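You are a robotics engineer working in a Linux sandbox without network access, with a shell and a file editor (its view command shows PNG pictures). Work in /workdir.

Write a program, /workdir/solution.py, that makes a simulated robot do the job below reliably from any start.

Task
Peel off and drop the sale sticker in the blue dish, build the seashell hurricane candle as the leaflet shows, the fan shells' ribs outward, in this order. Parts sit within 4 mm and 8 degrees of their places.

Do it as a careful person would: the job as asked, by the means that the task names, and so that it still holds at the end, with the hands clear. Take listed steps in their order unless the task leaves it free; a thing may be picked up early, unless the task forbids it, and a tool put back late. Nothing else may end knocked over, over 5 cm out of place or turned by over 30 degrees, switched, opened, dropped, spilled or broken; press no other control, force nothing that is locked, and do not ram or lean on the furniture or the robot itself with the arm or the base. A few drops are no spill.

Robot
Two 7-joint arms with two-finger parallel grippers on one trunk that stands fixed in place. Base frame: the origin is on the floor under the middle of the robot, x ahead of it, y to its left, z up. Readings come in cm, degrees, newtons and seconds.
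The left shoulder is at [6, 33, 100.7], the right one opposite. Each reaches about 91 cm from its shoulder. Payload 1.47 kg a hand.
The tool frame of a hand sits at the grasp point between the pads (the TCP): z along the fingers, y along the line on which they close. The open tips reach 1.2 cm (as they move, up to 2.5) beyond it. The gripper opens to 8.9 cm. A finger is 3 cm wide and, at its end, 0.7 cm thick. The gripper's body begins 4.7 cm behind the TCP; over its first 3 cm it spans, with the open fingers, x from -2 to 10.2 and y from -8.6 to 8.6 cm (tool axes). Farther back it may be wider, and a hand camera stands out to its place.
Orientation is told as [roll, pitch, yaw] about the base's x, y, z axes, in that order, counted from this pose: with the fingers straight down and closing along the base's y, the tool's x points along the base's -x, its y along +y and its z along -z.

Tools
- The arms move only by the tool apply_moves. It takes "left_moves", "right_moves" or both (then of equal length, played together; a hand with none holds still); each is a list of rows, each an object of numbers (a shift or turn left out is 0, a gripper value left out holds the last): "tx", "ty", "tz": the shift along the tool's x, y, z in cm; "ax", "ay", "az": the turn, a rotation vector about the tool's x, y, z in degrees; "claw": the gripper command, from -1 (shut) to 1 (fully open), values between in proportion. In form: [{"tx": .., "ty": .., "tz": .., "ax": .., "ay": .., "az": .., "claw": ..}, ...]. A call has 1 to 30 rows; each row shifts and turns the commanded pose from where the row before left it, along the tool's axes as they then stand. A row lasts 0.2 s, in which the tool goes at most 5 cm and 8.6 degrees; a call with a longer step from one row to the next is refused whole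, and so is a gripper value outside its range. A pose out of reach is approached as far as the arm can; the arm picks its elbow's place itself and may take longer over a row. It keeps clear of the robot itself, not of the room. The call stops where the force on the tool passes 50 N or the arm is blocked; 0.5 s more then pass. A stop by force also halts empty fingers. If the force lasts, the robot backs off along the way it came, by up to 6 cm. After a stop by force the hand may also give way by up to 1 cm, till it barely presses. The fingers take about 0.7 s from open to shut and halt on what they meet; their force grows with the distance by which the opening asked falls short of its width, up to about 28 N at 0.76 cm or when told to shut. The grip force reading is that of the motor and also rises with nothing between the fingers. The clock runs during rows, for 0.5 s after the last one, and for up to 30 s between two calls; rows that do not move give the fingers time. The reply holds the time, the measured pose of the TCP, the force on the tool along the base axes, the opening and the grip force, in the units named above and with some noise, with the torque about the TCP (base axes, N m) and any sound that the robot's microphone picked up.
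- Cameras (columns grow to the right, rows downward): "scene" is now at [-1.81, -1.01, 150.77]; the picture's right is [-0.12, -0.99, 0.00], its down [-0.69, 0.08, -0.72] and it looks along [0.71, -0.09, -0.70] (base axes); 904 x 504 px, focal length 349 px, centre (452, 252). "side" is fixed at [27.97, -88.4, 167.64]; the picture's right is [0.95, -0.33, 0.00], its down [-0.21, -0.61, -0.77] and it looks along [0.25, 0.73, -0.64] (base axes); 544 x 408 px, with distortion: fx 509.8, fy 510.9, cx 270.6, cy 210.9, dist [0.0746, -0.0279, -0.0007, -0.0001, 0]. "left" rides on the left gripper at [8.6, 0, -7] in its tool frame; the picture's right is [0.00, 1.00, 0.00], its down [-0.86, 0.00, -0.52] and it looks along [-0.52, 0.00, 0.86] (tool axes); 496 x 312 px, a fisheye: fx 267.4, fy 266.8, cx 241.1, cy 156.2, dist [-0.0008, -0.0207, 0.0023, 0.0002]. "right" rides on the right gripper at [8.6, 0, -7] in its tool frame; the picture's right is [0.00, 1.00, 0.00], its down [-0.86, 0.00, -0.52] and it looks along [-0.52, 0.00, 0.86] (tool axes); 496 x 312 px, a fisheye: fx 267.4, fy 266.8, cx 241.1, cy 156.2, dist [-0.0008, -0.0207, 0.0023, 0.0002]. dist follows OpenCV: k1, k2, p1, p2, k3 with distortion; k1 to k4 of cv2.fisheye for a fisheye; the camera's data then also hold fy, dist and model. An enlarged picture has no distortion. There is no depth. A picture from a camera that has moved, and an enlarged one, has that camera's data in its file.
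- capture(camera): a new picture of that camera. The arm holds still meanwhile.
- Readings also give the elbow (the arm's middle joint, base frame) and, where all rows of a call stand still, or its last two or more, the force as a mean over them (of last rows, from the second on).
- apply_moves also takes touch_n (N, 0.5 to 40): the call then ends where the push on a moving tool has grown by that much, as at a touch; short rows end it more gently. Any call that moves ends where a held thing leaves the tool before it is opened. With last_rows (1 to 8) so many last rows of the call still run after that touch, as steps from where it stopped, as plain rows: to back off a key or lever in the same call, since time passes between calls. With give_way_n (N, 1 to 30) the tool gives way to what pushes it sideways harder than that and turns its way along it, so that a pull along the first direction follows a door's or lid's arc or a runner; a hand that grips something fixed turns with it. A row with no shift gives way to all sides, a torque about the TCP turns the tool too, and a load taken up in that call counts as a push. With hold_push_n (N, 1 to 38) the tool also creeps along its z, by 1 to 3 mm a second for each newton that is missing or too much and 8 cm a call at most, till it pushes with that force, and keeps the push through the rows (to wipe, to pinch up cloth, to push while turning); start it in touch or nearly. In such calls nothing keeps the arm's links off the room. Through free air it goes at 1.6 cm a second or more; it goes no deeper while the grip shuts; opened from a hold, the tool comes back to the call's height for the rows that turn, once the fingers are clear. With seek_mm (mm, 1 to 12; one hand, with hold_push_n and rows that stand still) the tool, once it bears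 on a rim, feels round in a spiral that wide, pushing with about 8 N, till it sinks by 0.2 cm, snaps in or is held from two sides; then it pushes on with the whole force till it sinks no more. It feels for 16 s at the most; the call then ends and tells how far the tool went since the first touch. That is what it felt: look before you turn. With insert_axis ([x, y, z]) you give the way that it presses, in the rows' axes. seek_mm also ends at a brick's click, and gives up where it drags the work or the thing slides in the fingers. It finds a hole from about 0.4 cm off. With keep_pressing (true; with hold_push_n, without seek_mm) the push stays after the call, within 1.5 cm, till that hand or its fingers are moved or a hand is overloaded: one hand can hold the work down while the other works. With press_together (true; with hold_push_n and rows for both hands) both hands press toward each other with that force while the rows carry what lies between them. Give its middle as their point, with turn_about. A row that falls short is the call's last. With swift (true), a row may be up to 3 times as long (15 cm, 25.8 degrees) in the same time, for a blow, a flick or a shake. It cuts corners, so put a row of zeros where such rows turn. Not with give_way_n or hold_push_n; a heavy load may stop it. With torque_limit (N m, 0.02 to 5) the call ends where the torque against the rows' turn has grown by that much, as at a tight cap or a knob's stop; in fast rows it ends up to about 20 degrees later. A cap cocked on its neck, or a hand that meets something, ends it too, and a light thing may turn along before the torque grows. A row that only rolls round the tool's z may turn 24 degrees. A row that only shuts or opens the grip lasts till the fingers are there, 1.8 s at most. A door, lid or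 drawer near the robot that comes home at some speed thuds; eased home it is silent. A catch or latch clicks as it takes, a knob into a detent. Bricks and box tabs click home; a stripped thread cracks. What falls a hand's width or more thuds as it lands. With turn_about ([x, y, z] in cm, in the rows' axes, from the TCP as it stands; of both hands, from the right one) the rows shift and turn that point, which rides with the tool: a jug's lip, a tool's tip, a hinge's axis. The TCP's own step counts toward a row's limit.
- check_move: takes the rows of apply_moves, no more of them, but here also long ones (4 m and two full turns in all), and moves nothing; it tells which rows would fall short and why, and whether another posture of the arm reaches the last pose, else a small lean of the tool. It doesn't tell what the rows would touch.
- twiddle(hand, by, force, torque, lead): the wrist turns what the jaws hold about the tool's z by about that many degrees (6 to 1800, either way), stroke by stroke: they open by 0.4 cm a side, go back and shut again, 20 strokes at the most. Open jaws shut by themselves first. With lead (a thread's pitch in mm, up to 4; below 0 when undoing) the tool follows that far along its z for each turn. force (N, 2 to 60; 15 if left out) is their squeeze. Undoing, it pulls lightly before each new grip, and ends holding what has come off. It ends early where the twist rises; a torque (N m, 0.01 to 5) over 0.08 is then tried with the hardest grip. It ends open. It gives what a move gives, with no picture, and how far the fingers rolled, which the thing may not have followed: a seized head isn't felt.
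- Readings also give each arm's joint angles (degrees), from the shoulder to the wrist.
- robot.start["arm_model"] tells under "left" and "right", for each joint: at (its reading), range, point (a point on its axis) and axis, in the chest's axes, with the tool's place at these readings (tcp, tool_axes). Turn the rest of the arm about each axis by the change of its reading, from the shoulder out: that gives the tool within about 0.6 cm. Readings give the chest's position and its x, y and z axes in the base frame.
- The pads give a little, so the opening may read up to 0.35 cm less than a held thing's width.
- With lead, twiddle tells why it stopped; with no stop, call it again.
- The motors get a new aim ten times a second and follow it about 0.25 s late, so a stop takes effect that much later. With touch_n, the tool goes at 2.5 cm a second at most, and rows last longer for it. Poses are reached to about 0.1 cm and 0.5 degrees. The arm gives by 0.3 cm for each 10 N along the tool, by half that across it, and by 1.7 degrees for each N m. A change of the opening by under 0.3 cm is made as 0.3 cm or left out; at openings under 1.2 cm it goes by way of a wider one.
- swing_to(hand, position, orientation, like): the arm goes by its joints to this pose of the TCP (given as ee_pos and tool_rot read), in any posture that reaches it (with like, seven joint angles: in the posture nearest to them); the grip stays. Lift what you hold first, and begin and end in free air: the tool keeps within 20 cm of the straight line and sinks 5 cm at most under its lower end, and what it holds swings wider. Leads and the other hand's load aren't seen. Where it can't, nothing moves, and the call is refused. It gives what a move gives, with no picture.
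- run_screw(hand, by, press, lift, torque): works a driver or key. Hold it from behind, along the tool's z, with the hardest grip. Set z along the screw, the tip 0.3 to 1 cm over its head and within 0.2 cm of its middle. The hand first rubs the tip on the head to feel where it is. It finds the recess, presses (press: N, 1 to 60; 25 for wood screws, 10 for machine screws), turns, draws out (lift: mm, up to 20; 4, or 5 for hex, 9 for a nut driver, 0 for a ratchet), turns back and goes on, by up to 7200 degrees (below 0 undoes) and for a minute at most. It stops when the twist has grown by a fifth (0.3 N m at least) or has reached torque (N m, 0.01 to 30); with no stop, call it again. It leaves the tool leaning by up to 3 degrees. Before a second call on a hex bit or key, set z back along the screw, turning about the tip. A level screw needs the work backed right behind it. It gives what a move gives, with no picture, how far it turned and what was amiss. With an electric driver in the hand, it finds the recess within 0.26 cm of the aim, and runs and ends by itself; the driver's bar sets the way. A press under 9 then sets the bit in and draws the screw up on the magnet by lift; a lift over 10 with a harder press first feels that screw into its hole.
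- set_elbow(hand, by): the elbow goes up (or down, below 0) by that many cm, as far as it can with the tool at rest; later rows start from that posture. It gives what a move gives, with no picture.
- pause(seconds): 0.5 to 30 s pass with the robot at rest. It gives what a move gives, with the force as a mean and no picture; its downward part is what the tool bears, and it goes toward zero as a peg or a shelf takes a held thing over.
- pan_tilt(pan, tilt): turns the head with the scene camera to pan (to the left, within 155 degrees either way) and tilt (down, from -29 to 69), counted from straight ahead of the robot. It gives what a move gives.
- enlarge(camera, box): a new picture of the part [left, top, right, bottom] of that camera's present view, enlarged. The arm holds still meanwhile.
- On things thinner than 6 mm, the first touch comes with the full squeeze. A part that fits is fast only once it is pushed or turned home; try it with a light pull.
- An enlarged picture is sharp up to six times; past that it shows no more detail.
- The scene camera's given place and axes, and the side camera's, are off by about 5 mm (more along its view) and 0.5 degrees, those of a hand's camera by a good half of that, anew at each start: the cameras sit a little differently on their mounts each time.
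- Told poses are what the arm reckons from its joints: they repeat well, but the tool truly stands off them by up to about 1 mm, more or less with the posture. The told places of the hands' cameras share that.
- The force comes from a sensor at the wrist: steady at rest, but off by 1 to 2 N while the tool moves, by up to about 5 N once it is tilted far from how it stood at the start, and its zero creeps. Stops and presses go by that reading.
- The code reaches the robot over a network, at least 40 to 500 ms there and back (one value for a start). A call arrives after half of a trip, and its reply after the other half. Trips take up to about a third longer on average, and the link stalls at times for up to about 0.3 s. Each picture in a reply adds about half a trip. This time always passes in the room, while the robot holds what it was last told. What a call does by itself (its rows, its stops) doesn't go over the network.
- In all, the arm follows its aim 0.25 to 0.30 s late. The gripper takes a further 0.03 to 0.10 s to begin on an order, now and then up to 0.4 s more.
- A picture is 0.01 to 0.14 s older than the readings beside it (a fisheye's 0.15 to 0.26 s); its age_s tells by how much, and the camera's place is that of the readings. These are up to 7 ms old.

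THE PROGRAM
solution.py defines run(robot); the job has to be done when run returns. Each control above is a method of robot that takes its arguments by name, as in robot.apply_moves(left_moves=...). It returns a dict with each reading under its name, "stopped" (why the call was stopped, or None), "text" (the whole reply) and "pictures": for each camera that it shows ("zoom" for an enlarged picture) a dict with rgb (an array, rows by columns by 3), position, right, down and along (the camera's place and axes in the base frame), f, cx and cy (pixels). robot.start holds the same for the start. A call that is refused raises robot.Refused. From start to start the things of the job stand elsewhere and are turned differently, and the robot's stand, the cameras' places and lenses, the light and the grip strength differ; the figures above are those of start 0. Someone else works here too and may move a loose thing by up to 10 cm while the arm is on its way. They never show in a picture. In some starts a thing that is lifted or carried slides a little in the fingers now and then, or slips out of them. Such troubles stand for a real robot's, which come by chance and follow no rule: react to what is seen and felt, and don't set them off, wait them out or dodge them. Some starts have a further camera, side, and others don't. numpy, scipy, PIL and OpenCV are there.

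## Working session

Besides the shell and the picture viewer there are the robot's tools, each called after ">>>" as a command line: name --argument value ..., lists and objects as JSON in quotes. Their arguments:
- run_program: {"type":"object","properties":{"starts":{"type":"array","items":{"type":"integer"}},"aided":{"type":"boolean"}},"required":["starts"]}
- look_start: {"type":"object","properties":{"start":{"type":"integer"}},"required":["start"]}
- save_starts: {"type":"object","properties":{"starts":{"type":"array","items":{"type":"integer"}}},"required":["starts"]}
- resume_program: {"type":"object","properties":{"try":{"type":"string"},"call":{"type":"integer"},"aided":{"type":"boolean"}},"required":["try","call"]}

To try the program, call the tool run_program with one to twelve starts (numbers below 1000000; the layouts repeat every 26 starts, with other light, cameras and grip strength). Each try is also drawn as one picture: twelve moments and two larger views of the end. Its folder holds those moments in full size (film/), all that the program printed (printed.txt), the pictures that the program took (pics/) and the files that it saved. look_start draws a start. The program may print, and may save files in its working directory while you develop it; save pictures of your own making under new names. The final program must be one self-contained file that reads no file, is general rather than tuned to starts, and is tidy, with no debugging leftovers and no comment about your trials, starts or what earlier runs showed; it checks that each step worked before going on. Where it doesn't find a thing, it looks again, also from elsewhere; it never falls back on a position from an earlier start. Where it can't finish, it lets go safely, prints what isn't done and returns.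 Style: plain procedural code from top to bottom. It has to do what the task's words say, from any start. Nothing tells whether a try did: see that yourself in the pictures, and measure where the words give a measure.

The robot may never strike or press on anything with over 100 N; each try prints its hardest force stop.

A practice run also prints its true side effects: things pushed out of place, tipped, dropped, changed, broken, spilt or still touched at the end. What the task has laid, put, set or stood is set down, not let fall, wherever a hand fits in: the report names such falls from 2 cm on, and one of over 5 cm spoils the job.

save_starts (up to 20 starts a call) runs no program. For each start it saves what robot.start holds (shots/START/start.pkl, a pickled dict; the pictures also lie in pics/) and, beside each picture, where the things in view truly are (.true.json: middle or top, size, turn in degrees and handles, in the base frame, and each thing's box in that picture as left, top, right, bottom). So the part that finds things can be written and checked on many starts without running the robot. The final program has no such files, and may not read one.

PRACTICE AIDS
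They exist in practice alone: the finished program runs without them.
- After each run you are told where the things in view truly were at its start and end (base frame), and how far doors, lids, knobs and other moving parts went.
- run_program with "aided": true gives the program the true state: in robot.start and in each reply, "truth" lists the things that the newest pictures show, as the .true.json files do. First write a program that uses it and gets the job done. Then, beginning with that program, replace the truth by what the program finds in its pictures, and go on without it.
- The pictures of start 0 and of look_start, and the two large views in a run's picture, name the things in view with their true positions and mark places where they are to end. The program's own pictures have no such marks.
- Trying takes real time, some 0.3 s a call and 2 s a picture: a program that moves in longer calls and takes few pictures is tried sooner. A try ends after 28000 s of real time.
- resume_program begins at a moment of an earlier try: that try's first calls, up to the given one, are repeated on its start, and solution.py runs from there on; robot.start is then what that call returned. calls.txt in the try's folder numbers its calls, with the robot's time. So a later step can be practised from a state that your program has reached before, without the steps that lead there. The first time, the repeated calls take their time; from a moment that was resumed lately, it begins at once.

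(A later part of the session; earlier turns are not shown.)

>>> run_program --starts '[0,5]' --aided true

```text
start 0: the program ran to its end; ended at 182 s after 116 calls; force stops 0; side effects: sale sticker is still touched; picture: runs/017_start0/film.png
truly, at the start (base frame, cm): sale sticker middle [42.2, -21.3, 97.9], turned -132.0 degrees; blue dish middle [45.6, 27.4, 93.1], turned 4.0 degrees; wax bed middle [53.8, -6.0, 93.4], turned -90.0 degrees; pink fan shell middle [61.2, 23.5, 94.4], turned -90.0 degrees; brown spiral shell middle [54.6, 29.1, 93.8], turned -178.0 degrees; pink fan shell middle [61.2, 17.9, 94.4], turned -90.0 degrees; brown spiral shell middle [68.1, 13.8, 93.8], turned -176.0 degrees; pink fan shell middle [61.2, 12.3, 94.4], turned -90.0 degrees; brown spiral shell middle [51.8, 14.0, 95.0], turned -135.0 degrees; pink fan shell middle [61.2, 6.7, 94.4], turned -90.0 degrees; brown spiral shell middle [50.7, 19.4, 95.0], turned -113.0 degrees; small glass middle [44.4, -23.3, 95.3], turned -132.0 degrees; tall orange candle middle [46.8, 8.0, 95.9], turned -90.0 degrees; glass chimney middle [60.5, -40.7, 97.8], turned -64.0 degrees; project board middle [53.8, -6.0, 92.1], turned -90.0 degrees; wax pouring pitcher middle [54.0, 42.0, 99.1], turned -130.0 degrees
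truly, at the end (base frame, cm): sale sticker middle [23.7, 44.2, 114.9], turned -80.0 degrees; blue dish middle [45.6, 27.4, 93.1], turned 4.0 degrees; wax bed middle [53.8, -6.0, 93.4], turned -90.0 degrees; pink fan shell middle [61.2, 23.5, 94.4], turned -90.0 degrees; brown spiral shell middle [54.6, 29.1, 93.8], turned -178.0 degrees; pink fan shell middle [61.2, 17.9, 94.4], turned -90.0 degrees; brown spiral shell middle [68.1, 13.8, 93.8], turned -176.0 degrees; pink fan shell middle [61.2, 12.3, 94.4], turned -90.0 degrees; brown spiral shell middle [51.8, 14.0, 95.0], turned -135.0 degrees; pink fan shell middle [61.2, 6.7, 94.4], turned -90.0 degrees; brown spiral shell middle [50.7, 19.4, 95.0], turned -113.0 degrees; small glass middle [50.6, -20.9, 95.3], turned -164.0 degrees; tall orange candle middle [46.8, 8.0, 95.9], turned -90.0 degrees; glass chimney middle [60.5, -40.7, 97.8], turned -64.0 degrees; wax pouring pitcher middle [54.0, 42.0, 99.1], turned -130.0 degrees; kettle switch middle [45.4, 64.2, 94.8], turned to 0.0 degrees (shut 0.0, open 14.0)
truly, parts that move: kettle switch turns from 0 (shut) to 14 (open) degrees: 0 at the start, 0 to 0 on the way, 0 at the end; kitchen scale tare button slides from 0 (shut) to 2 (open) mm: -0 at the start, -0 to -0 on the way, -0 at the end
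Trouble: the blue dish wasn't found
Trouble: the blue dish wasn't found
Trouble: the blue dish wasn't found
Not done: sticker, fan, fan, fan, fan, spiral, spiral, spiral, spiral, glass, candle, chimney

start 5: the program ran to its end; ended at 371 s after 203 calls; force stops 0; side effects: none; picture: runs/017_start5/film.png
truly, at the start (base frame, cm): sale sticker middle [50.3, -29.2, 97.9], turned 67.0 degrees; blue dish middle [47.2, 20.2, 93.2], turned -90.0 degrees; wax bed middle [53.8, -6.0, 93.4], turned -90.0 degrees; pink fan shell middle [61.2, 23.5, 94.4], turned -90.0 degrees; brown spiral shell middle [61.9, 28.0, 93.8], turned -67.0 degrees; pink fan shell middle [61.2, 17.9, 94.4], turned -90.0 degrees; brown spiral shell middle [68.1, 13.4, 93.8], turned 175.0 degrees; pink fan shell middle [61.2, 12.3, 94.4], turned -90.0 degrees; brown spiral shell middle [57.3, -19.8, 95.0], turned 127.0 degrees; pink fan shell middle [61.2, 6.7, 94.4], turned -90.0 degrees; brown spiral shell middle [50.9, 8.5, 95.0], turned -178.0 degrees; small glass middle [47.5, -28.0, 95.3], turned 67.0 degrees; tall orange candle middle [44.2, 8.9, 95.9], turned -45.0 degrees; glass chimney middle [60.3, -41.2, 97.8], turned -4.0 degrees; project board middle [53.8, -6.0, 92.1], turned -90.0 degrees; scallop shell middle [71.8, 3.8, 92.0], turned -86.0 degrees
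truly, at the end (base frame, cm): sale sticker middle [47.2, 19.7, 92.9], turned -180.0 degrees; blue dish middle [47.1, 20.2, 93.2], turned -90.0 degrees; wax bed middle [53.8, -6.0, 93.4], turned -90.0 degrees; pink fan shell middle [61.1, 23.5, 94.4], turned -90.0 degrees; brown spiral shell middle [61.9, 28.0, 93.8], turned -67.0 degrees; pink fan shell middle [61.1, 17.9, 94.4], turned -90.0 degrees; brown spiral shell middle [68.1, 13.4, 93.8], turned 175.0 degrees; pink fan shell middle [49.2, -6.0, 95.6], turned -90.0 degrees; brown spiral shell middle [57.3, -19.8, 95.0], turned 127.0 degrees; pink fan shell middle [61.1, 6.7, 94.4], turned -90.0 degrees; brown spiral shell middle [50.8, 8.5, 95.0], turned -178.0 degrees; small glass middle [46.0, -19.5, 95.3], turned -169.0 degrees; tall orange candle middle [44.1, 8.9, 95.9], turned -45.0 degrees; glass chimney middle [60.3, -41.2, 97.8], turned -4.0 degrees; wax pouring pitcher middle [54.0, 42.0, 99.1], turned -130.0 degrees; kettle switch middle [45.4, 64.2, 94.8], turned to 0.0 degrees (shut 0.0, open 14.0)
truly, parts that move: kettle switch turns from 0 (shut) to 14 (open) degrees: 0 at the start, 0 to 0 on the way, 0 at the end; kitchen scale tare button slides from 0 (shut) to 2 (open) mm: -0 at the start, -0 to -0 on the way, -0 at the end
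Trouble: the fan isn't where it was
Trouble: the fan isn't where it was
Trouble: the fan isn't where it was
Not done: fan, fan, fan, spiral, spiral, spiral, spiral, glass, candle, chimney
```

```bash
cd /workdir && ls && wc -l p*.py dev.py
```

```text
__pycache__
base.py
cal.pkl
cal0.npy
data.py
dev.py
ed.py
ex1.py
ex2.py
ex3.py
ex4.py
ex5.py
ex6.py
ex7.py
ex8.py
ex9.py
kin.py
meas1.py
mk.py
mk.sh
mont.py
o1.txt
o2.txt
off.py
p0_head.py
p1_shapes.py
p2_vision.py
p3_world.py
p4_move.py
p5_find.py
p6_plan.py
p7_job.py
pics
runs
shots
solution.py
start0
t1.py
t10.py
t2.py
t3.py
t4.py
t5.py
t6.py
t7.py
t8.py
t9.py
tab.py
tab.txt
tab2.py
v
vis.py
   77 p0_head.py
  117 p1_shapes.py
  151 p2_vision.py
  104 p3_world.py
  129 p4_move.py
  392 p5_find.py
  133 p6_plan.py
  328 p7_job.py
   80 dev.py
 1511 total
```

```bash
cd /workdir && cat p0_head.py p1_shapes.py p2_vision.py
```

```text
"""Seashell hurricane candle: peel the sticker, then set fans, spirals, glass, candle and chimney.

Lengths are in cm and angles in degrees, in the robot's base frame. A thing is a dict with its kind,
its foot point "p" and its axes "Q" (the third column points from the foot to the top).
"""
import cv2
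import numpy as np
from scipy.ndimage import map_coordinates, maximum_filter
from scipy.optimize import least_squares
from scipy.spatial.transform import Rotation

UP = np.array([0.0, 0.0, 1.0])
COUNTER, BOARD, RACK, BED_FLOOR, WAX = 91.0, 92.2, 93.2, 93.4, 94.6
SHOULDER = {"left": np.array([6, 33, 100.7]), "right": np.array([6, -33, 100.7])}
LENS, LENS_AXIS = np.array([8.6, 0, -7]), np.array([-0.517, 0, 0.856])
MIDDLE = {"bed": 1.2, "board": 0, "dish": 1, "fan": 2.6, "spiral": 2.8, "glass": 4, "candle": 3.75, "chimney": 8}
S = {}


# ---------------------------------------------------------------- geometry

def turn(vector):
    return Rotation.from_rotvec(np.radians(vector)).as_matrix()


def yawed(angle):
    return turn(np.multiply.outer(angle, UP))


def heading(angle):
    return np.stack([np.cos(np.radians(angle)), np.sin(np.radians(angle)), np.zeros(np.shape(angle))], -1)


def azimuth(v):
    return np.degrees(np.arctan2(v[..., 1], v[..., 0]))


def wrap(angle, period=360):
    return (angle + period / 2) % period - period / 2


def length(v):
    return np.linalg.norm(v, axis=-1)


def unit(v):
    return v / (length(v)[..., None] + 1e-9)


def tilt_of(Q):
    return np.degrees(np.arccos(np.clip(Q[..., 2, 2], -1, 1)))


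def leaning(towards, tilt):
    return yawed(towards) @ turn(np.multiply.outer(tilt, [0, 1, 0]))


def grid(*ranges):
    return np.stack(np.meshgrid(*ranges, indexing="ij"), -1).reshape(-1, len(ranges))


def span(middle, half, step):
    return middle + step * np.arange(-int(half / step), int(half / step) + 1)



def centre_of(thing):
    return thing["p"] + thing["Q"][:, 2] * MIDDLE[thing["kind"]]


def carried(thing, p, Q):
    """A thing that is given in the axes Q at p, in the base frame."""
    return dict(thing, p=p + Q @ thing["p"], Q=Q @ thing["Q"])


def relative(thing, p, Q):
    return dict(thing, p=(thing["p"] - p) @ Q, Q=Q.T @ thing["Q"])

# ---------------------------------------------------------------- outlines of the things
# An outline is rows of (point, tangent) in the thing's own axes; the tangent's length is its weight.

def circle(x, y, z, r, n):
    u = heading(np.arange(n) * 360 / n)
    return np.hstack([u * r + [x, y, z], np.cross(UP, u) * 6.28 * r / n])


def polyline(corners, step):
    rows = []
    for a, b in zip(np.array(corners[:-1], float), np.array(corners[1:], float)):
        n = max(1, round(length(b - a) / step))
        rows += [np.r_[a + (b - a) * (i + 0.5) / n, (b - a) / n] for i in range(n)]
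    return np.array(rows)


def rectangle(x0, x1, y0, y1, z, step):
    return polyline([(x0, y0, z), (x1, y0, z), (x1, y1, z), (x0, y1, z), (x0, y0, z)], step)


def wire(*parts):
    rows = np.vstack(parts)
    return lambda eye: (rows[None, :, :3], rows[None, :, 3:])


def lathe(profile, step, creases=(), belly=None):
    """Outline of a solid of revolution, given as (radius, height) corners, for eyes in its own axes."""
    sides = polyline([(r, 0, h) for r, h in profile], step)
    sides = np.repeat(sides[abs(sides[:, 5]) > 1e-6], 2, axis=0)
    hand = np.resize([1, -1], len(sides))
    rings = []
    for i in range(1, len(profile) - 1):
        (r0, h0), (r, h), (r1, h1) = profile[i - 1:i + 2]
        n = max(6, round(6.28 * r / step))
        rings += [(r, h, 6.28 * (k + 0.5) / n, 6.28 * r / n, h - h0, r0 - r, h1 - h, r - r1, i in creases) for k in range(n)]
    r, h, angle, arc, out0, up0, out1, up1, crease = np.array(rings).T

    def outline(eye):
        v = unit(eye - [0, 0, profile[-1][1] / 2])
        across, along, phase = length(v[:, :2])[:, None] + 1e-6, v[:, 2:], np.arctan2(v[:, 1:2], v[:, :1])
        c = sides[:, 3] / sides[:, 5] * along / across
        a = np.hstack([hand * np.arccos(np.clip(c, -1, 1)), np.broadcast_to(angle, (len(v), len(r)))]) + phase
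        front0, front1 = out0 * across * np.cos(angle) + up0 * along > 0, out1 * across * np.cos(angle) + up1 * along > 0
        shown = np.hstack([abs(c) < 1, np.where(crease > 0, front0 | front1, front0 ^ front1)])
        x, y, radius = np.cos(a), np.sin(a), np.r_[sides[:, 0], r]
        P = np.stack([x * radius, y * radius, np.broadcast_to(np.r_[sides[:, 2], h], a.shape)], -1)
        flare, around = np.r_[sides[:, 3], 0 * r], np.r_[0 * hand, arc]
        T = np.stack([x * flare - y * around, y * flare + x * around, np.broadcast_to(np.r_[sides[:, 5], 0 * r], a.shape)], -1)
        if belly:
            d = [0, 0, belly[1]] - P
            depth = np.einsum("nki,ni->nk", d, v)
            shown &= (depth < 0.6) | ((d * d).sum(-1) - depth ** 2 > belly[0] ** 2)
        return P, T * shown[..., None]
    return outline


REVERSED = [1, 1, 1, -1, -1, -1]


def bed_outline():
    parts = [circle(0, 0, 1.2, 2.9, 36)]
    for k in range(4):
        parts.append(circle(*heading(45 + 90 * k)[:2] * 4.6, 1.2, 0.66, 12))
        slot = rectangle(4.135, 5.065, -0.865, 0.865, 1.2, 0.4)
        parts.append((slot.reshape(-1, 3) @ yawed(90 * k).T).reshape(-1, 6))
    return wire(circle(0, 0, 1.2, 5.89, 72), np.vstack(parts) * REVERSED)


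def open_fingers_outline():
    one = np.vstack([polyline([(-1.43, 4.44, -2.37), (-1.43, 4.44, 0.83)], 0.2), polyline([(-1.2, 4.44, 1.03), (1, 4.44, 1.03)], 0.2),
                     polyline([(1.65, 4.69, 0.86), (1.65, 5.06, 0.86)], 0.06), polyline([(1.65, 5.09, 0.88), (1.65, 5.09, 0.08)], 0.1)])
    return wire(one, one * [1, -1, 1, 1, -1, 1] * REVERSED)


def beaker(radius, wall, height, step):
    """A clear vessel: a dark rim, and fainter sides and foot."""
    n = round(6.28 * radius / step)
    rings = wire(circle(0, 0, height, radius, n), circle(0, 0, height, radius - wall, n), circle(0, 0, 0, radius, n) * [1, 1, 1, .8, .8, .8])
    sides = lathe([(0, 0), (radius, 0), (radius, height), (0, height)], step)

    def outline(eye):
        (P, T), count = sides(eye), 2 * round(height / step)
        return [np.concatenate([a[:, :count], np.repeat(b, len(eye), 0)], 1) for a, b in zip((P, T), rings(eye))]
    return outline


def fan_outline():
    """The blade's rim and the peg; the bulge of the ribbed side (+x) shows only from the side."""
    half = [(0.8, 1.96), (1.75, 2.6), (1.89, 2.95), (1.68, 3.63), (0.95, 4.19), (0, 4.35)]
    rim = polyline([(0.52 - 0.21 * h, y, h) for y, h in half + [(-y, h) for y, h in half[-2::-1]]], 0.3)
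    bulge = polyline([(0.55 - 0.2 * y * y, y, 2.8) for y in np.linspace(-1.75, 1.75, 7)], 0.3)
    posts = [polyline([(x, y, 0), (x, y, 1.6)], 0.4) for x in (-0.4, 0.4) for y in (-0.8, 0.8)]
    peg = np.vstack(posts + [rectangle(-0.4, 0.4, -0.8, 0.8, 0, 0.4)])
    rows = np.vstack([rim, bulge, peg])

    def outline(eye):
        v = unit(eye - [0, 0, 2.6])
        in_front = (peg[:, 0] * v[:, :1] > 0) & (abs(peg[:, 0]) > 0.39) | (peg[:, 1] * v[:, 1:2] > 0) & (abs(peg[:, 1]) > 0.79)
        weight = np.hstack([np.ones((len(v), len(rim))), np.repeat(np.clip(1.3 - 2.5 * abs(v[:, :1]), 0, 1), len(bulge), 1), 0.6 * in_front])
        return rows[None, :, :3], rows[:, 3:] * weight[..., None]
    return outline


RACK_HOLES = [np.array([1.5, 12.7 + 5.6 * k, 0]) for k in range(4)]
OUTLINE = {
    "bed": bed_outline(),
    "fingers": open_fingers_outline(),
    "board": wire(rectangle(-11.2, 11.2, -32.9, 32.9, 0, 2) * [1, 1, 1, .3, .3, .3], polyline([(9, 10.3, 1), (-1, 10.3, 1), (-1, 31.9, 1), (9, 31.9, 1)], 1.5) * [1, 1, 1, .4, .4, .4],
                  *[circle(x, y, 1, 0.66, 12) for x, y, _ in RACK_HOLES]),
    "spiral": lathe([(0, 0), (0.57, 0.12), (0.58, 1.6), (1.02, 2.6), (0.92, 3.3), (0, 5.6)], 0.4, creases=(2,), belly=(0.95, 2.8)),
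    "candle": lathe([(0, 0), (2.25, 0), (2.25, 7.45), (0.12, 7.45), (0.12, 8.2), (0, 8.2)], 0.5, creases=(2,)),
    "fan": fan_outline(),
    "glass": beaker(2.77, 0.23, 6.2, 0.6),
    "chimney": beaker(6.36, 0.22, 12, 1),
}


# ---------------------------------------------------------------- pictures and outline matching

FINE = (0.15, 0.15, 0.08, 0.08, 0.04, 0.04, 0.04, 0.04)
BROAD = (0.4, 0.3, 0.25, 0.2) + FINE


def camera_pose(view, correction=None):
    c = S["correction"][view["camera"]] if correction is None else correction
    axes = np.array([view["right"], view["down"], view["along"]]).T
    return view["position"] + axes @ c[:3], axes @ turn(c[3:])


def pixels(view, points, correction=None):
    eye, axes = camera_pose(view, correction)
    q = (points - eye) @ axes
    return view["f"] * q[..., :2] / q[..., 2:] + [view["cx"], view["cy"]]


def on_level(view, uv, z):
    """Where the rays through pixels meet the level z."""
    eye, axes = camera_pose(view)
    ray = np.concatenate([(uv - [view["cx"], view["cy"]]) / view["f"], np.ones_like(uv[..., :1])], -1) @ axes.T
    return eye + ray * (z - eye[2]) / ray[..., 2:]


def scale_of(view):
    return view["f"] / length(view["aim"] - view["position"])


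def colours(view):
    """Log brightness and two log colour ratios (red to green, green to blue), which shadows change little."""
    if "colours" not in view:
        log = np.log(cv2.GaussianBlur(view["rgb"].astype(np.float32), (0, 0), max(0.8, 0.025 * scale_of(view))) + 8)
        view["colours"] = log @ np.float32([[.3, 1, 0], [.6, -1, 1], [.1, 0, -1]])
    return view["colours"]


def edge_map(view, blur):
    """Edge direction as a doubled angle; its size is near 1 on a clean edge and near 0 on grain."""
    if blur not in view:
        image = colours(view) * np.float32([1, 5, 3.5])
        gx, gy = cv2.Sobel(image, -1, 1, 0), cv2.Sobel(image, -1, 0, 1)
        tensor = np.dstack([(gx * gx - gy * gy).sum(2), (2 * gx * gy).sum(2), (gx * gx + gy * gy).sum(2)])
        tensor = cv2.GaussianBlur(tensor, (0, 0), max(0.6, blur * scale_of(view)))
        view[blur] = (tensor[..., 0] + 1j * tensor[..., 1]) / (tensor[..., 2] + 1.5 * np.median(tensor[..., 2]))
    return view[blur]


def projected(kind, view, p, Q, correction=None):
    """Outline points and tangents as complex pixels, and the points in the base frame, for a batch of poses."""
    eye, axes = camera_pose(view, correction)
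    P, T = OUTLINE[kind](np.einsum("ni,nij->nj", eye - p, Q))
    M = np.swapaxes(Q, 1, 2) @ axes
    X, D = P @ M + ((p - eye) @ axes)[:, None], T @ M
    u = (X[..., 0] + 1j * X[..., 1]) / X[..., 2]
    return view["f"] * u + view["cx"] + 1j * view["cy"], D[..., 0] + 1j * D[..., 1] - u * D[..., 2]


def usable(view, u):
    rows, cols = view["rgb"].shape[:2]
    i, j = np.rint(u.imag).astype(int), np.rint(u.real).astype(int)
    inside = (i > 1) & (i < rows - 2) & (j > 1) & (j < cols - 2)
    i, j = i * inside, j * inside
    return i, j, inside & ~view["hidden"][i, j]


def agreement(kind, views, p, Q, blur):
    """How well the outline lies on edges at each pose, from about 0 (chance) to 1."""
    total, weight = np.zeros(len(p)), np.zeros(len(p))
    for view in views:
        for a in range(0, len(p), 1000):
            u, t = projected(kind, view, p[a:a + 1000], Q[a:a + 1000])
            i, j, ok = usable(view, u)
            size = abs(t)
            total[a:a + 1000] -= ((edge_map(view, blur)[i, j] * np.conj(t * t)).real * ok / (size + 1e-6)).sum(1)
            weight[a:a + 1000] += (size * (0.35 + 0.65 * ok)).sum(1)
    return total / weight


def settle(thing, views, shift, twist, blurs=FINE, axes=np.eye(3)):
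    """Improves a pose by trying poses round it; shift and twist give the spread to expect along the axes."""
    kind, middle = thing["kind"], MIDDLE[thing["kind"]] * UP
    centre, freedom = centre_of(thing), np.r_[shift, twist]
    mean, spread, noise = np.zeros(6), np.eye(6), np.random.default_rng(0)

    def poses(trial):
        Q = turn((trial * freedom)[..., 3:] @ axes.T) @ thing["Q"]
        return centre + (trial * freedom)[..., :3] @ axes.T - Q @ middle, Q

    for blur in blurs:
        trial = np.vstack([mean, noise.multivariate_normal(mean, spread, 300)])
        score = agreement(kind, views, *poses(trial), blur) - 0.003 * (trial ** 2).sum(1)
        best = trial[np.argsort(-score)[:20]]
        mean, spread = best.mean(0), 0.9 * np.cov(best.T) + 0.15 * spread
    p, Q = poses(mean)
    return dict(thing, p=p, Q=Q, score=agreement(kind, views, p[None], Q[None], blurs[-1])[0])


def peaks(kind, views, p, Q, blur, count=1, measure=agreement):
    """The best of many poses, no two of them at the same place."""
    score = measure(kind, views, p, Q, blur)
    centres, found = p + Q[:, :, 2] * MIDDLE[kind], []
    for _ in range(count):
        k = score.argmax()
        found.append(dict(kind=kind, p=p[k], Q=Q[k], score=score[k]))
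        score = np.where(length((centres - centres[k])[:, :2]) < 1.5, -1, score)
    return found


def upright(x, y, z, yaw=(0,)):
    poses = grid(x, y, z, yaw)
    return poses[:, :3], yawed(poses[:, 3])


def steps_to_dark(view, thing, reach):
    """For each outline point, the steepest step from bright (on its left) to dark within reach (cm)."""
    u, t = (a[0] for a in projected(thing["kind"], view, thing["p"][None], thing["Q"][None]))
    normal = 1j * t / abs(t)
    steps = np.linspace(-1, 1, 41) * max(4, reach * scale_of(view))
    line = u[:, None] + normal[:, None] * steps
    bright = map_coordinates(np.exp(colours(view)[..., 0]), [line.imag, line.real], order=1) + 1
    fall = -np.gradient(bright, axis=1)
    chosen = (fall / bright if thing["kind"] == "fingers" else fall).argmax(1)
    fall *= abs(steps - steps[chosen][:, None]) < 3.5
    top = fall.max(1, keepdims=True)
    near = np.clip(fall - 0.6 * top, 0, None)
    edge = u + normal * (near @ steps) / (near.sum(1) + 1e-9)
    return edge, normal * (usable(view, u)[2] & (top[:, 0] > 0.25 * np.median(top)))


def snap(thing, view, reaches, freedom, calibrate=False):
    """Fits the thing's pose, or else the camera's mounting, to steps in brightness. Freedom: 3 shifts, 3 turns."""
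    def placed(x):
        if calibrate:
            return thing, x * freedom
        return dict(thing, p=thing["p"] + (x * freedom)[:3], Q=turn((x * freedom)[3:]) @ thing["Q"]), None

    def gaps(x):
        t, correction = placed(x)
        return ((projected(t["kind"], view, t["p"][None], t["Q"][None], correction)[0][0] - edge) * np.conj(normal)).real

    x = S["correction"][view["camera"]] / freedom if calibrate else np.zeros(6)
    for reach in reaches:
        edge, normal = steps_to_dark(view, placed(x)[0], reach)
        for _ in range(4):
            weight = 1 / np.hypot(1, gaps(x) / (0.15 * reach * scale_of(view) + 0.3))
            x = least_squares(lambda x: np.r_[gaps(x) * weight, x], x, max_nfev=3).x
        if calibrate:
            S["correction"][view["camera"]] = x * freedom
    return dict(placed(x)[0], score=np.mean((abs(gaps(x)) < 1.5) & (normal != 0)))
```

```bash
cd /workdir && cat p3_world.py p4_move.py
```

```text
# ---------------------------------------------------------------- what stands where, and the room round it
# A body is a stack of discs (x, y, height, radius) in the thing's own axes.

BODY = {kind: np.array(discs, float) for kind, discs in {
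    "bed": [(0, 0, 1.2, 7.5)],
    "dish": [(0, 0, 0, 3), (0, 0, 2, 4.3)],
    "fan": [(0, y, h, 0.5) for y, h in ((-0.4, 0), (0.4, 0), (-1.4, 2.5), (1.4, 2.5), (-1.4, 3.7), (-0.7, 4.3), (0, 4.4), (0.7, 4.3), (1.4, 3.7))],
    "spiral": [(0, 0, h, r) for h, r in ((0, 0.6), (1.4, 0.65), (2.5, 1.05), (3.3, 1), (4.4, 0.7), (5.6, 0.3))],
    "glass": [(0, 0, h, 2.8) for h in (0, 3.1, 6.2)],
    "candle": [(0, 0, h, 2.25) for h in (0, 2.5, 5, 7.5)] + [(0, 0, 8.3, 0.2)],
    "chimney": [(0, 0, h, 6.4) for h in (0, 6, 12)],
}.items()}
SEATS = ([dict(kind="fan", p=heading(a) * 4.6, Q=yawed(a), sunk=1.2) for a in (0, 90, 180, 270)]
         + [dict(kind="spiral", p=heading(a) * 4.6, Q=yawed(a), sunk=1.2) for a in (45, 135, 225, 315)]
         + [dict(kind=kind, p=UP * z, Q=np.eye(3), sunk=sunk) for kind, z, sunk in (("glass", 0, 1.2), ("candle", 0.6, 5.6), ("chimney", 0, 1.2))])
RACK_SEATS = ([dict(kind="fan", p=hole + [5.95, 0, 0], Q=yawed(180), sunk=1) for hole in RACK_HOLES]
              + [dict(kind="spiral", p=hole, Q=np.eye(3), sunk=1) for hole in RACK_HOLES])
PITCHER = np.array([(1, 49, 105.6, 5.6), (-3.5, 44, 104.5, 2.2), (0, 48, 93, 9.2)])


def on_board(x, y, z):
    """Base frame points from places along the board's axes, at the level z."""
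    x, y, z = np.broadcast_arrays(x, y, z)
    return np.stack([x, y, z - BOARD], -1) @ S["board"]["Q"].T + S["board"]["p"]


def level(points, margin=0):
    """Height of the counter, the board, the rack or the bed under the points."""
    x, y, _ = np.moveaxis((points - S["board"]["p"]) @ S["board"]["Q"], -1, 0)
    board = (abs(x) < 11.3 + margin) & (abs(y) < 33 + margin)
    rack = (abs(x - 4.45) < 5.45 + margin) & (abs(y - 21.1) < 10.8 + margin)
    bed = length((points - S["bed"]["p"])[..., :2]) < 7.5 + margin
    return np.select([bed, rack, board], [WAX, RACK, BOARD], COUNTER)


def safe_level(points):
    """Like level, but high behind and beside the work, where the leaflet, the tray and the kitchen's things stand."""
    x, y, _ = np.moveaxis((points - S["board"]["p"]) @ S["board"]["Q"], -1, 0)
    tall = (x > 13 + 0.25 * (points[..., 2] - COUNTER)) & (y < -12) | (x > 27) | (x > -20) & (abs(y) > 55)
    low = (x > 12) & (y < 10) | (x > 15) & (y > 25.5)
    return np.where(tall, 115, np.where(low, COUNTER + 2.2, level(points, 0.2)))


def seat(number):
    return carried(dict(SEATS[number], seat=number), S["bed"]["p"], S["bed"]["Q"])


def others(thing=None):
    """Everything that stands on the counter or in the bed, except the thing."""
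    number = thing and thing.get("seat")
    name = thing and thing.get("name")
    return [t for t in S["loose"] if t["name"] != name] + [seat(k) for k in S["seated"] if k != number]


def surface_of(thing):
    discs = BODY[thing["kind"]]
    points = discs[:, None, :3] + discs[:, None, 3:] * heading(np.arange(0, 360, 30))
    return points.reshape(-1, 3) @ thing["Q"].T + thing["p"]


def columns(things):
    """The things as upright columns (x, y, top, radius)."""
    rows = [np.c_[on_board(*PITCHER[:, :3].T), PITCHER[:, 3]]]
    for t in things + [S["bed"]]:
        discs = BODY[t["kind"]]
        rows.append(np.c_[discs[:, :3] @ t["Q"].T + t["p"] + np.outer(discs[:, 3], UP) * length(t["Q"][2, :2]), discs[:, 3]])
    return np.vstack(rows)


def clearance(points, things):
    """The least distance of each batch of points from the things."""
    least = np.full(points.shape[:-2], 9.0)
    low, high = points.reshape(-1, 3).min(0), points.reshape(-1, 3).max(0)
    for x, y, top, radius in columns(things):
        if top > low[2] - 3 and low[0] - 3 - radius < x < high[0] + 3 + radius and low[1] - 3 - radius < y < high[1] + 3 + radius:
            beside, above = np.hypot(points[..., 0] - x, points[..., 1] - y) - radius, points[..., 2] - top
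            least = np.minimum(least, (np.maximum(beside, above) + 0.3 * np.clip(np.minimum(beside, above), 0, None)).min(-1))
    return least


def tip_length(width):
    return 2.5 - 5.75 * (1 - np.sqrt(1 - ((width / 2 - 0.8) / 5.75) ** 2))


def gripper_boxes(width):
    """The gripper as boxes (low corner, high corner) in the tool's axes; the fingers come first."""
    a, e = width / 2, tip_length(width)
    finger = [((-1.55, a, e - 1), (1.6, a + 0.7, e)), ((-1.55, a, e - 4.2), (1.6, a + 1.4, e - 1)),
              ((-1.6, a + 1, e - 5), (1.6, a + 2.8, e - 3)), ((-1.6, a + 1, -7), (1.6, min(8.6, a + 4.9), e - 4.5))]
    body = [((-2.2, -5.2, -7.7), (2.2, 5.2, -4.7)), ((-4.5, -5.2, -25), (4.5, 5.2, -7.7)), ((3, -2.3, -11), (10.4, 2.3, -4.7))]
    return np.vstack([finger, np.multiply(finger, [1, -1, 1]), body])


def gripper_points(width):
    clouds = []
    for (low, high), step in zip(gripper_boxes(width), [0.8, 1.1, 1.7, 2] * 2 + [2.6, 4.6, 2.5]):
        cloud = grid(*[np.linspace(a, b, 1 + int(np.ceil(abs(b - a) / step))) for a, b in zip(low, high)])
        clouds.append(cloud[(np.isclose(cloud, low) | np.isclose(cloud, high)).sum(1) >= 1 + (cloud[:, 2] < high[2] - 0.01)])
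    return np.vstack(clouds)


def placed(points, p, R):
    return points @ np.swapaxes(R, -1, -2) + p[..., None, :]

# ---------------------------------------------------------------- moving the arms

PARKED = {"left": (np.array([24, 44, 118.0]), 100), "right": (np.array([24, -44, 118.0]), -100)}


def tool_axes(camera_side, lean=0):
    """Fingers down and the camera toward camera_side; a lean above 0 lowers the camera."""
    return leaning(camera_side, lean) * [1, -1, -1]


def pose(hand):
    turned = Rotation.from_euler("xyz", S["reading"][hand + "_tool_rot"], degrees=True).as_matrix()
    return np.array(S["reading"][hand + "_ee_pos"], float), turned * [-1, 1, -1]


def opening(hand):
    return max(0.0, S["reading"][hand + "_opening"])


def held(hand):
    return S["held"][hand] and carried(S["held"][hand], *pose(hand))


def stretch(hand, p, R):
    """The wrist's distance from the shoulder (64.8 at most) and the last joint's turn from the middle of its range."""
    d = np.einsum("...i,...ij->...j", p - SHOULDER[hand], R) - [0, 0, 24.68]
    return np.hypot(d[..., 2], length(d[..., :2]) - 7.6), abs(azimuth(d))


def within_reach(hand, p, R):
    """The orientation, leaned outward as far as the arm needs to reach p."""
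    leaned = turn(np.outer(np.arange(0, 41, 1), unit(np.cross(p - SHOULDER[hand], UP)))) @ R
    return leaned[np.argmax(stretch(hand, p, leaned)[0] < 64.1)]


def between(hand, start, end, step):
    """Poses a row apart, from start to end, that keep the last joint off its stop."""
    ends = []
    for p, R in (start, end):
        axis = np.cross(R[:, 2], UP)
        tilt = unit(axis) * np.degrees(np.arctan2(length(axis), -R[2, 2]))
        ahead = azimuth(p - 24.68 * R[:, 2] - SHOULDER[hand])
        ends.append(np.r_[p, tilt, ahead + wrap(azimuth((turn(tilt).T @ R)[:, 0]) - ahead)])
    change = ends[1] - ends[0]
    if length(change[:2]) < 6 and abs(wrap(change[6])) < 20:
        change[6] = wrap(change[6])
    count = int(max(length(change[:3]) / step, (length(change[3:6]) + abs(change[6])) / 8.3)) + 1
    return [(x[:3], turn(x[3:6]) @ tool_axes(x[6])) for x in ends[0] + np.outer(np.arange(1, count + 1) / count, change)]


def send(hand, rows, **options):
    S["reading"] = S["robot"].apply_moves(**{hand + "_moves": rows}, **options)
    return S["reading"]["stopped"]


def claw(width):
    return float(np.clip(width / 8.89 * 2 - 1, -1, 1))


def set_jaws(hand, width):
    send(hand, [{"claw": claw(width)}])


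def wait():
    S["reading"] = S["robot"].pause(seconds=0.5)


def move(hand, goals, step=4.5, width=None, **options):
    """Goes through the poses; returns why it stopped early, or None."""
    rows, (p, R) = [], pose(hand)
    for goal in goals:
        for next_p, next_R in between(hand, (p, R), goal, step):
            change = np.r_[(next_p - p) @ R, np.degrees(Rotation.from_matrix(R.T @ next_R).as_rotvec())]
            rows.append(dict(zip(("tx", "ty", "tz", "ax", "ay", "az"), map(float, change))))
            p, R = next_p, next_R
    if width is not None:
        rows[0]["claw"] = claw(width)
    for first in range(0, len(rows), 30):
        if send(hand, rows[first:first + 30], **options):
            return S["reading"]["stopped"]
    if length(pose(hand)[0] - p) > 0.7 or np.trace(pose(hand)[1].T @ R) < 2.995:
        return "the arm fell short"


def check(condition, trouble):
    if not condition:
        raise RuntimeError(trouble)


def go(hand, goals, **options):
    stopped = move(hand, goals, **options)
    check(not stopped, f"the {hand} hand stopped on its way: {stopped}")


def rise(hand, by, step=4.5):
    p, R = pose(hand)
    return move(hand, [(p + by * UP, within_reach(hand, p + by * UP, R))], step)


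def travel(hand, p, R, width=None):
    """Goes up, across at the lowest height that clears everything, and down to the pose."""
    (p0, R0), load = pose(hand), S["held"][hand]
    points = np.vstack([gripper_points(opening(hand)), gripper_points(width or opening(hand))] + ([surface_of(load)] if load else []))
    for z in max(p0[2], p[2]) + np.arange(0, 30):
        above = [np.r_[p0[:2], z], np.r_[p[:2], z]]
        across = [(above[0], R0)] + between(hand, (above[0], R0), (above[1], R), 4.4)
        across = [(a, within_reach(hand, a, B)) for a, B in across]
        cloud = placed(points, *map(np.array, zip(*across)))
        if S["unsure"]:
            if cloud[..., 2].min() > 107:
                break
        elif cloud[..., 2].min() > 99 and clearance(cloud, others(load)).min() > 1.2 and (cloud[..., 2] > safe_level(cloud)).all():
            break
    up, down = [[(a, within_reach(hand, a, B)) for a, B in between(hand, *leg, 4.4)[:-1]] for leg in (((p0, R0), (above[0], R0)), ((above[1], R), (p, R)))]
    if width is not None and z > p0[2] + 0.5:
        go(hand, up + across[:1])
        up, across = [], across[1:]
    go(hand, up + across + down + [(p, R)], width=width)


def park(hand):
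    p, side = PARKED[hand]
    if length(pose(hand)[0] - p) > 2:
        travel(hand, p, tool_axes(side))


def other_hand(hand):
    return "left" if hand == "right" else "right"
```

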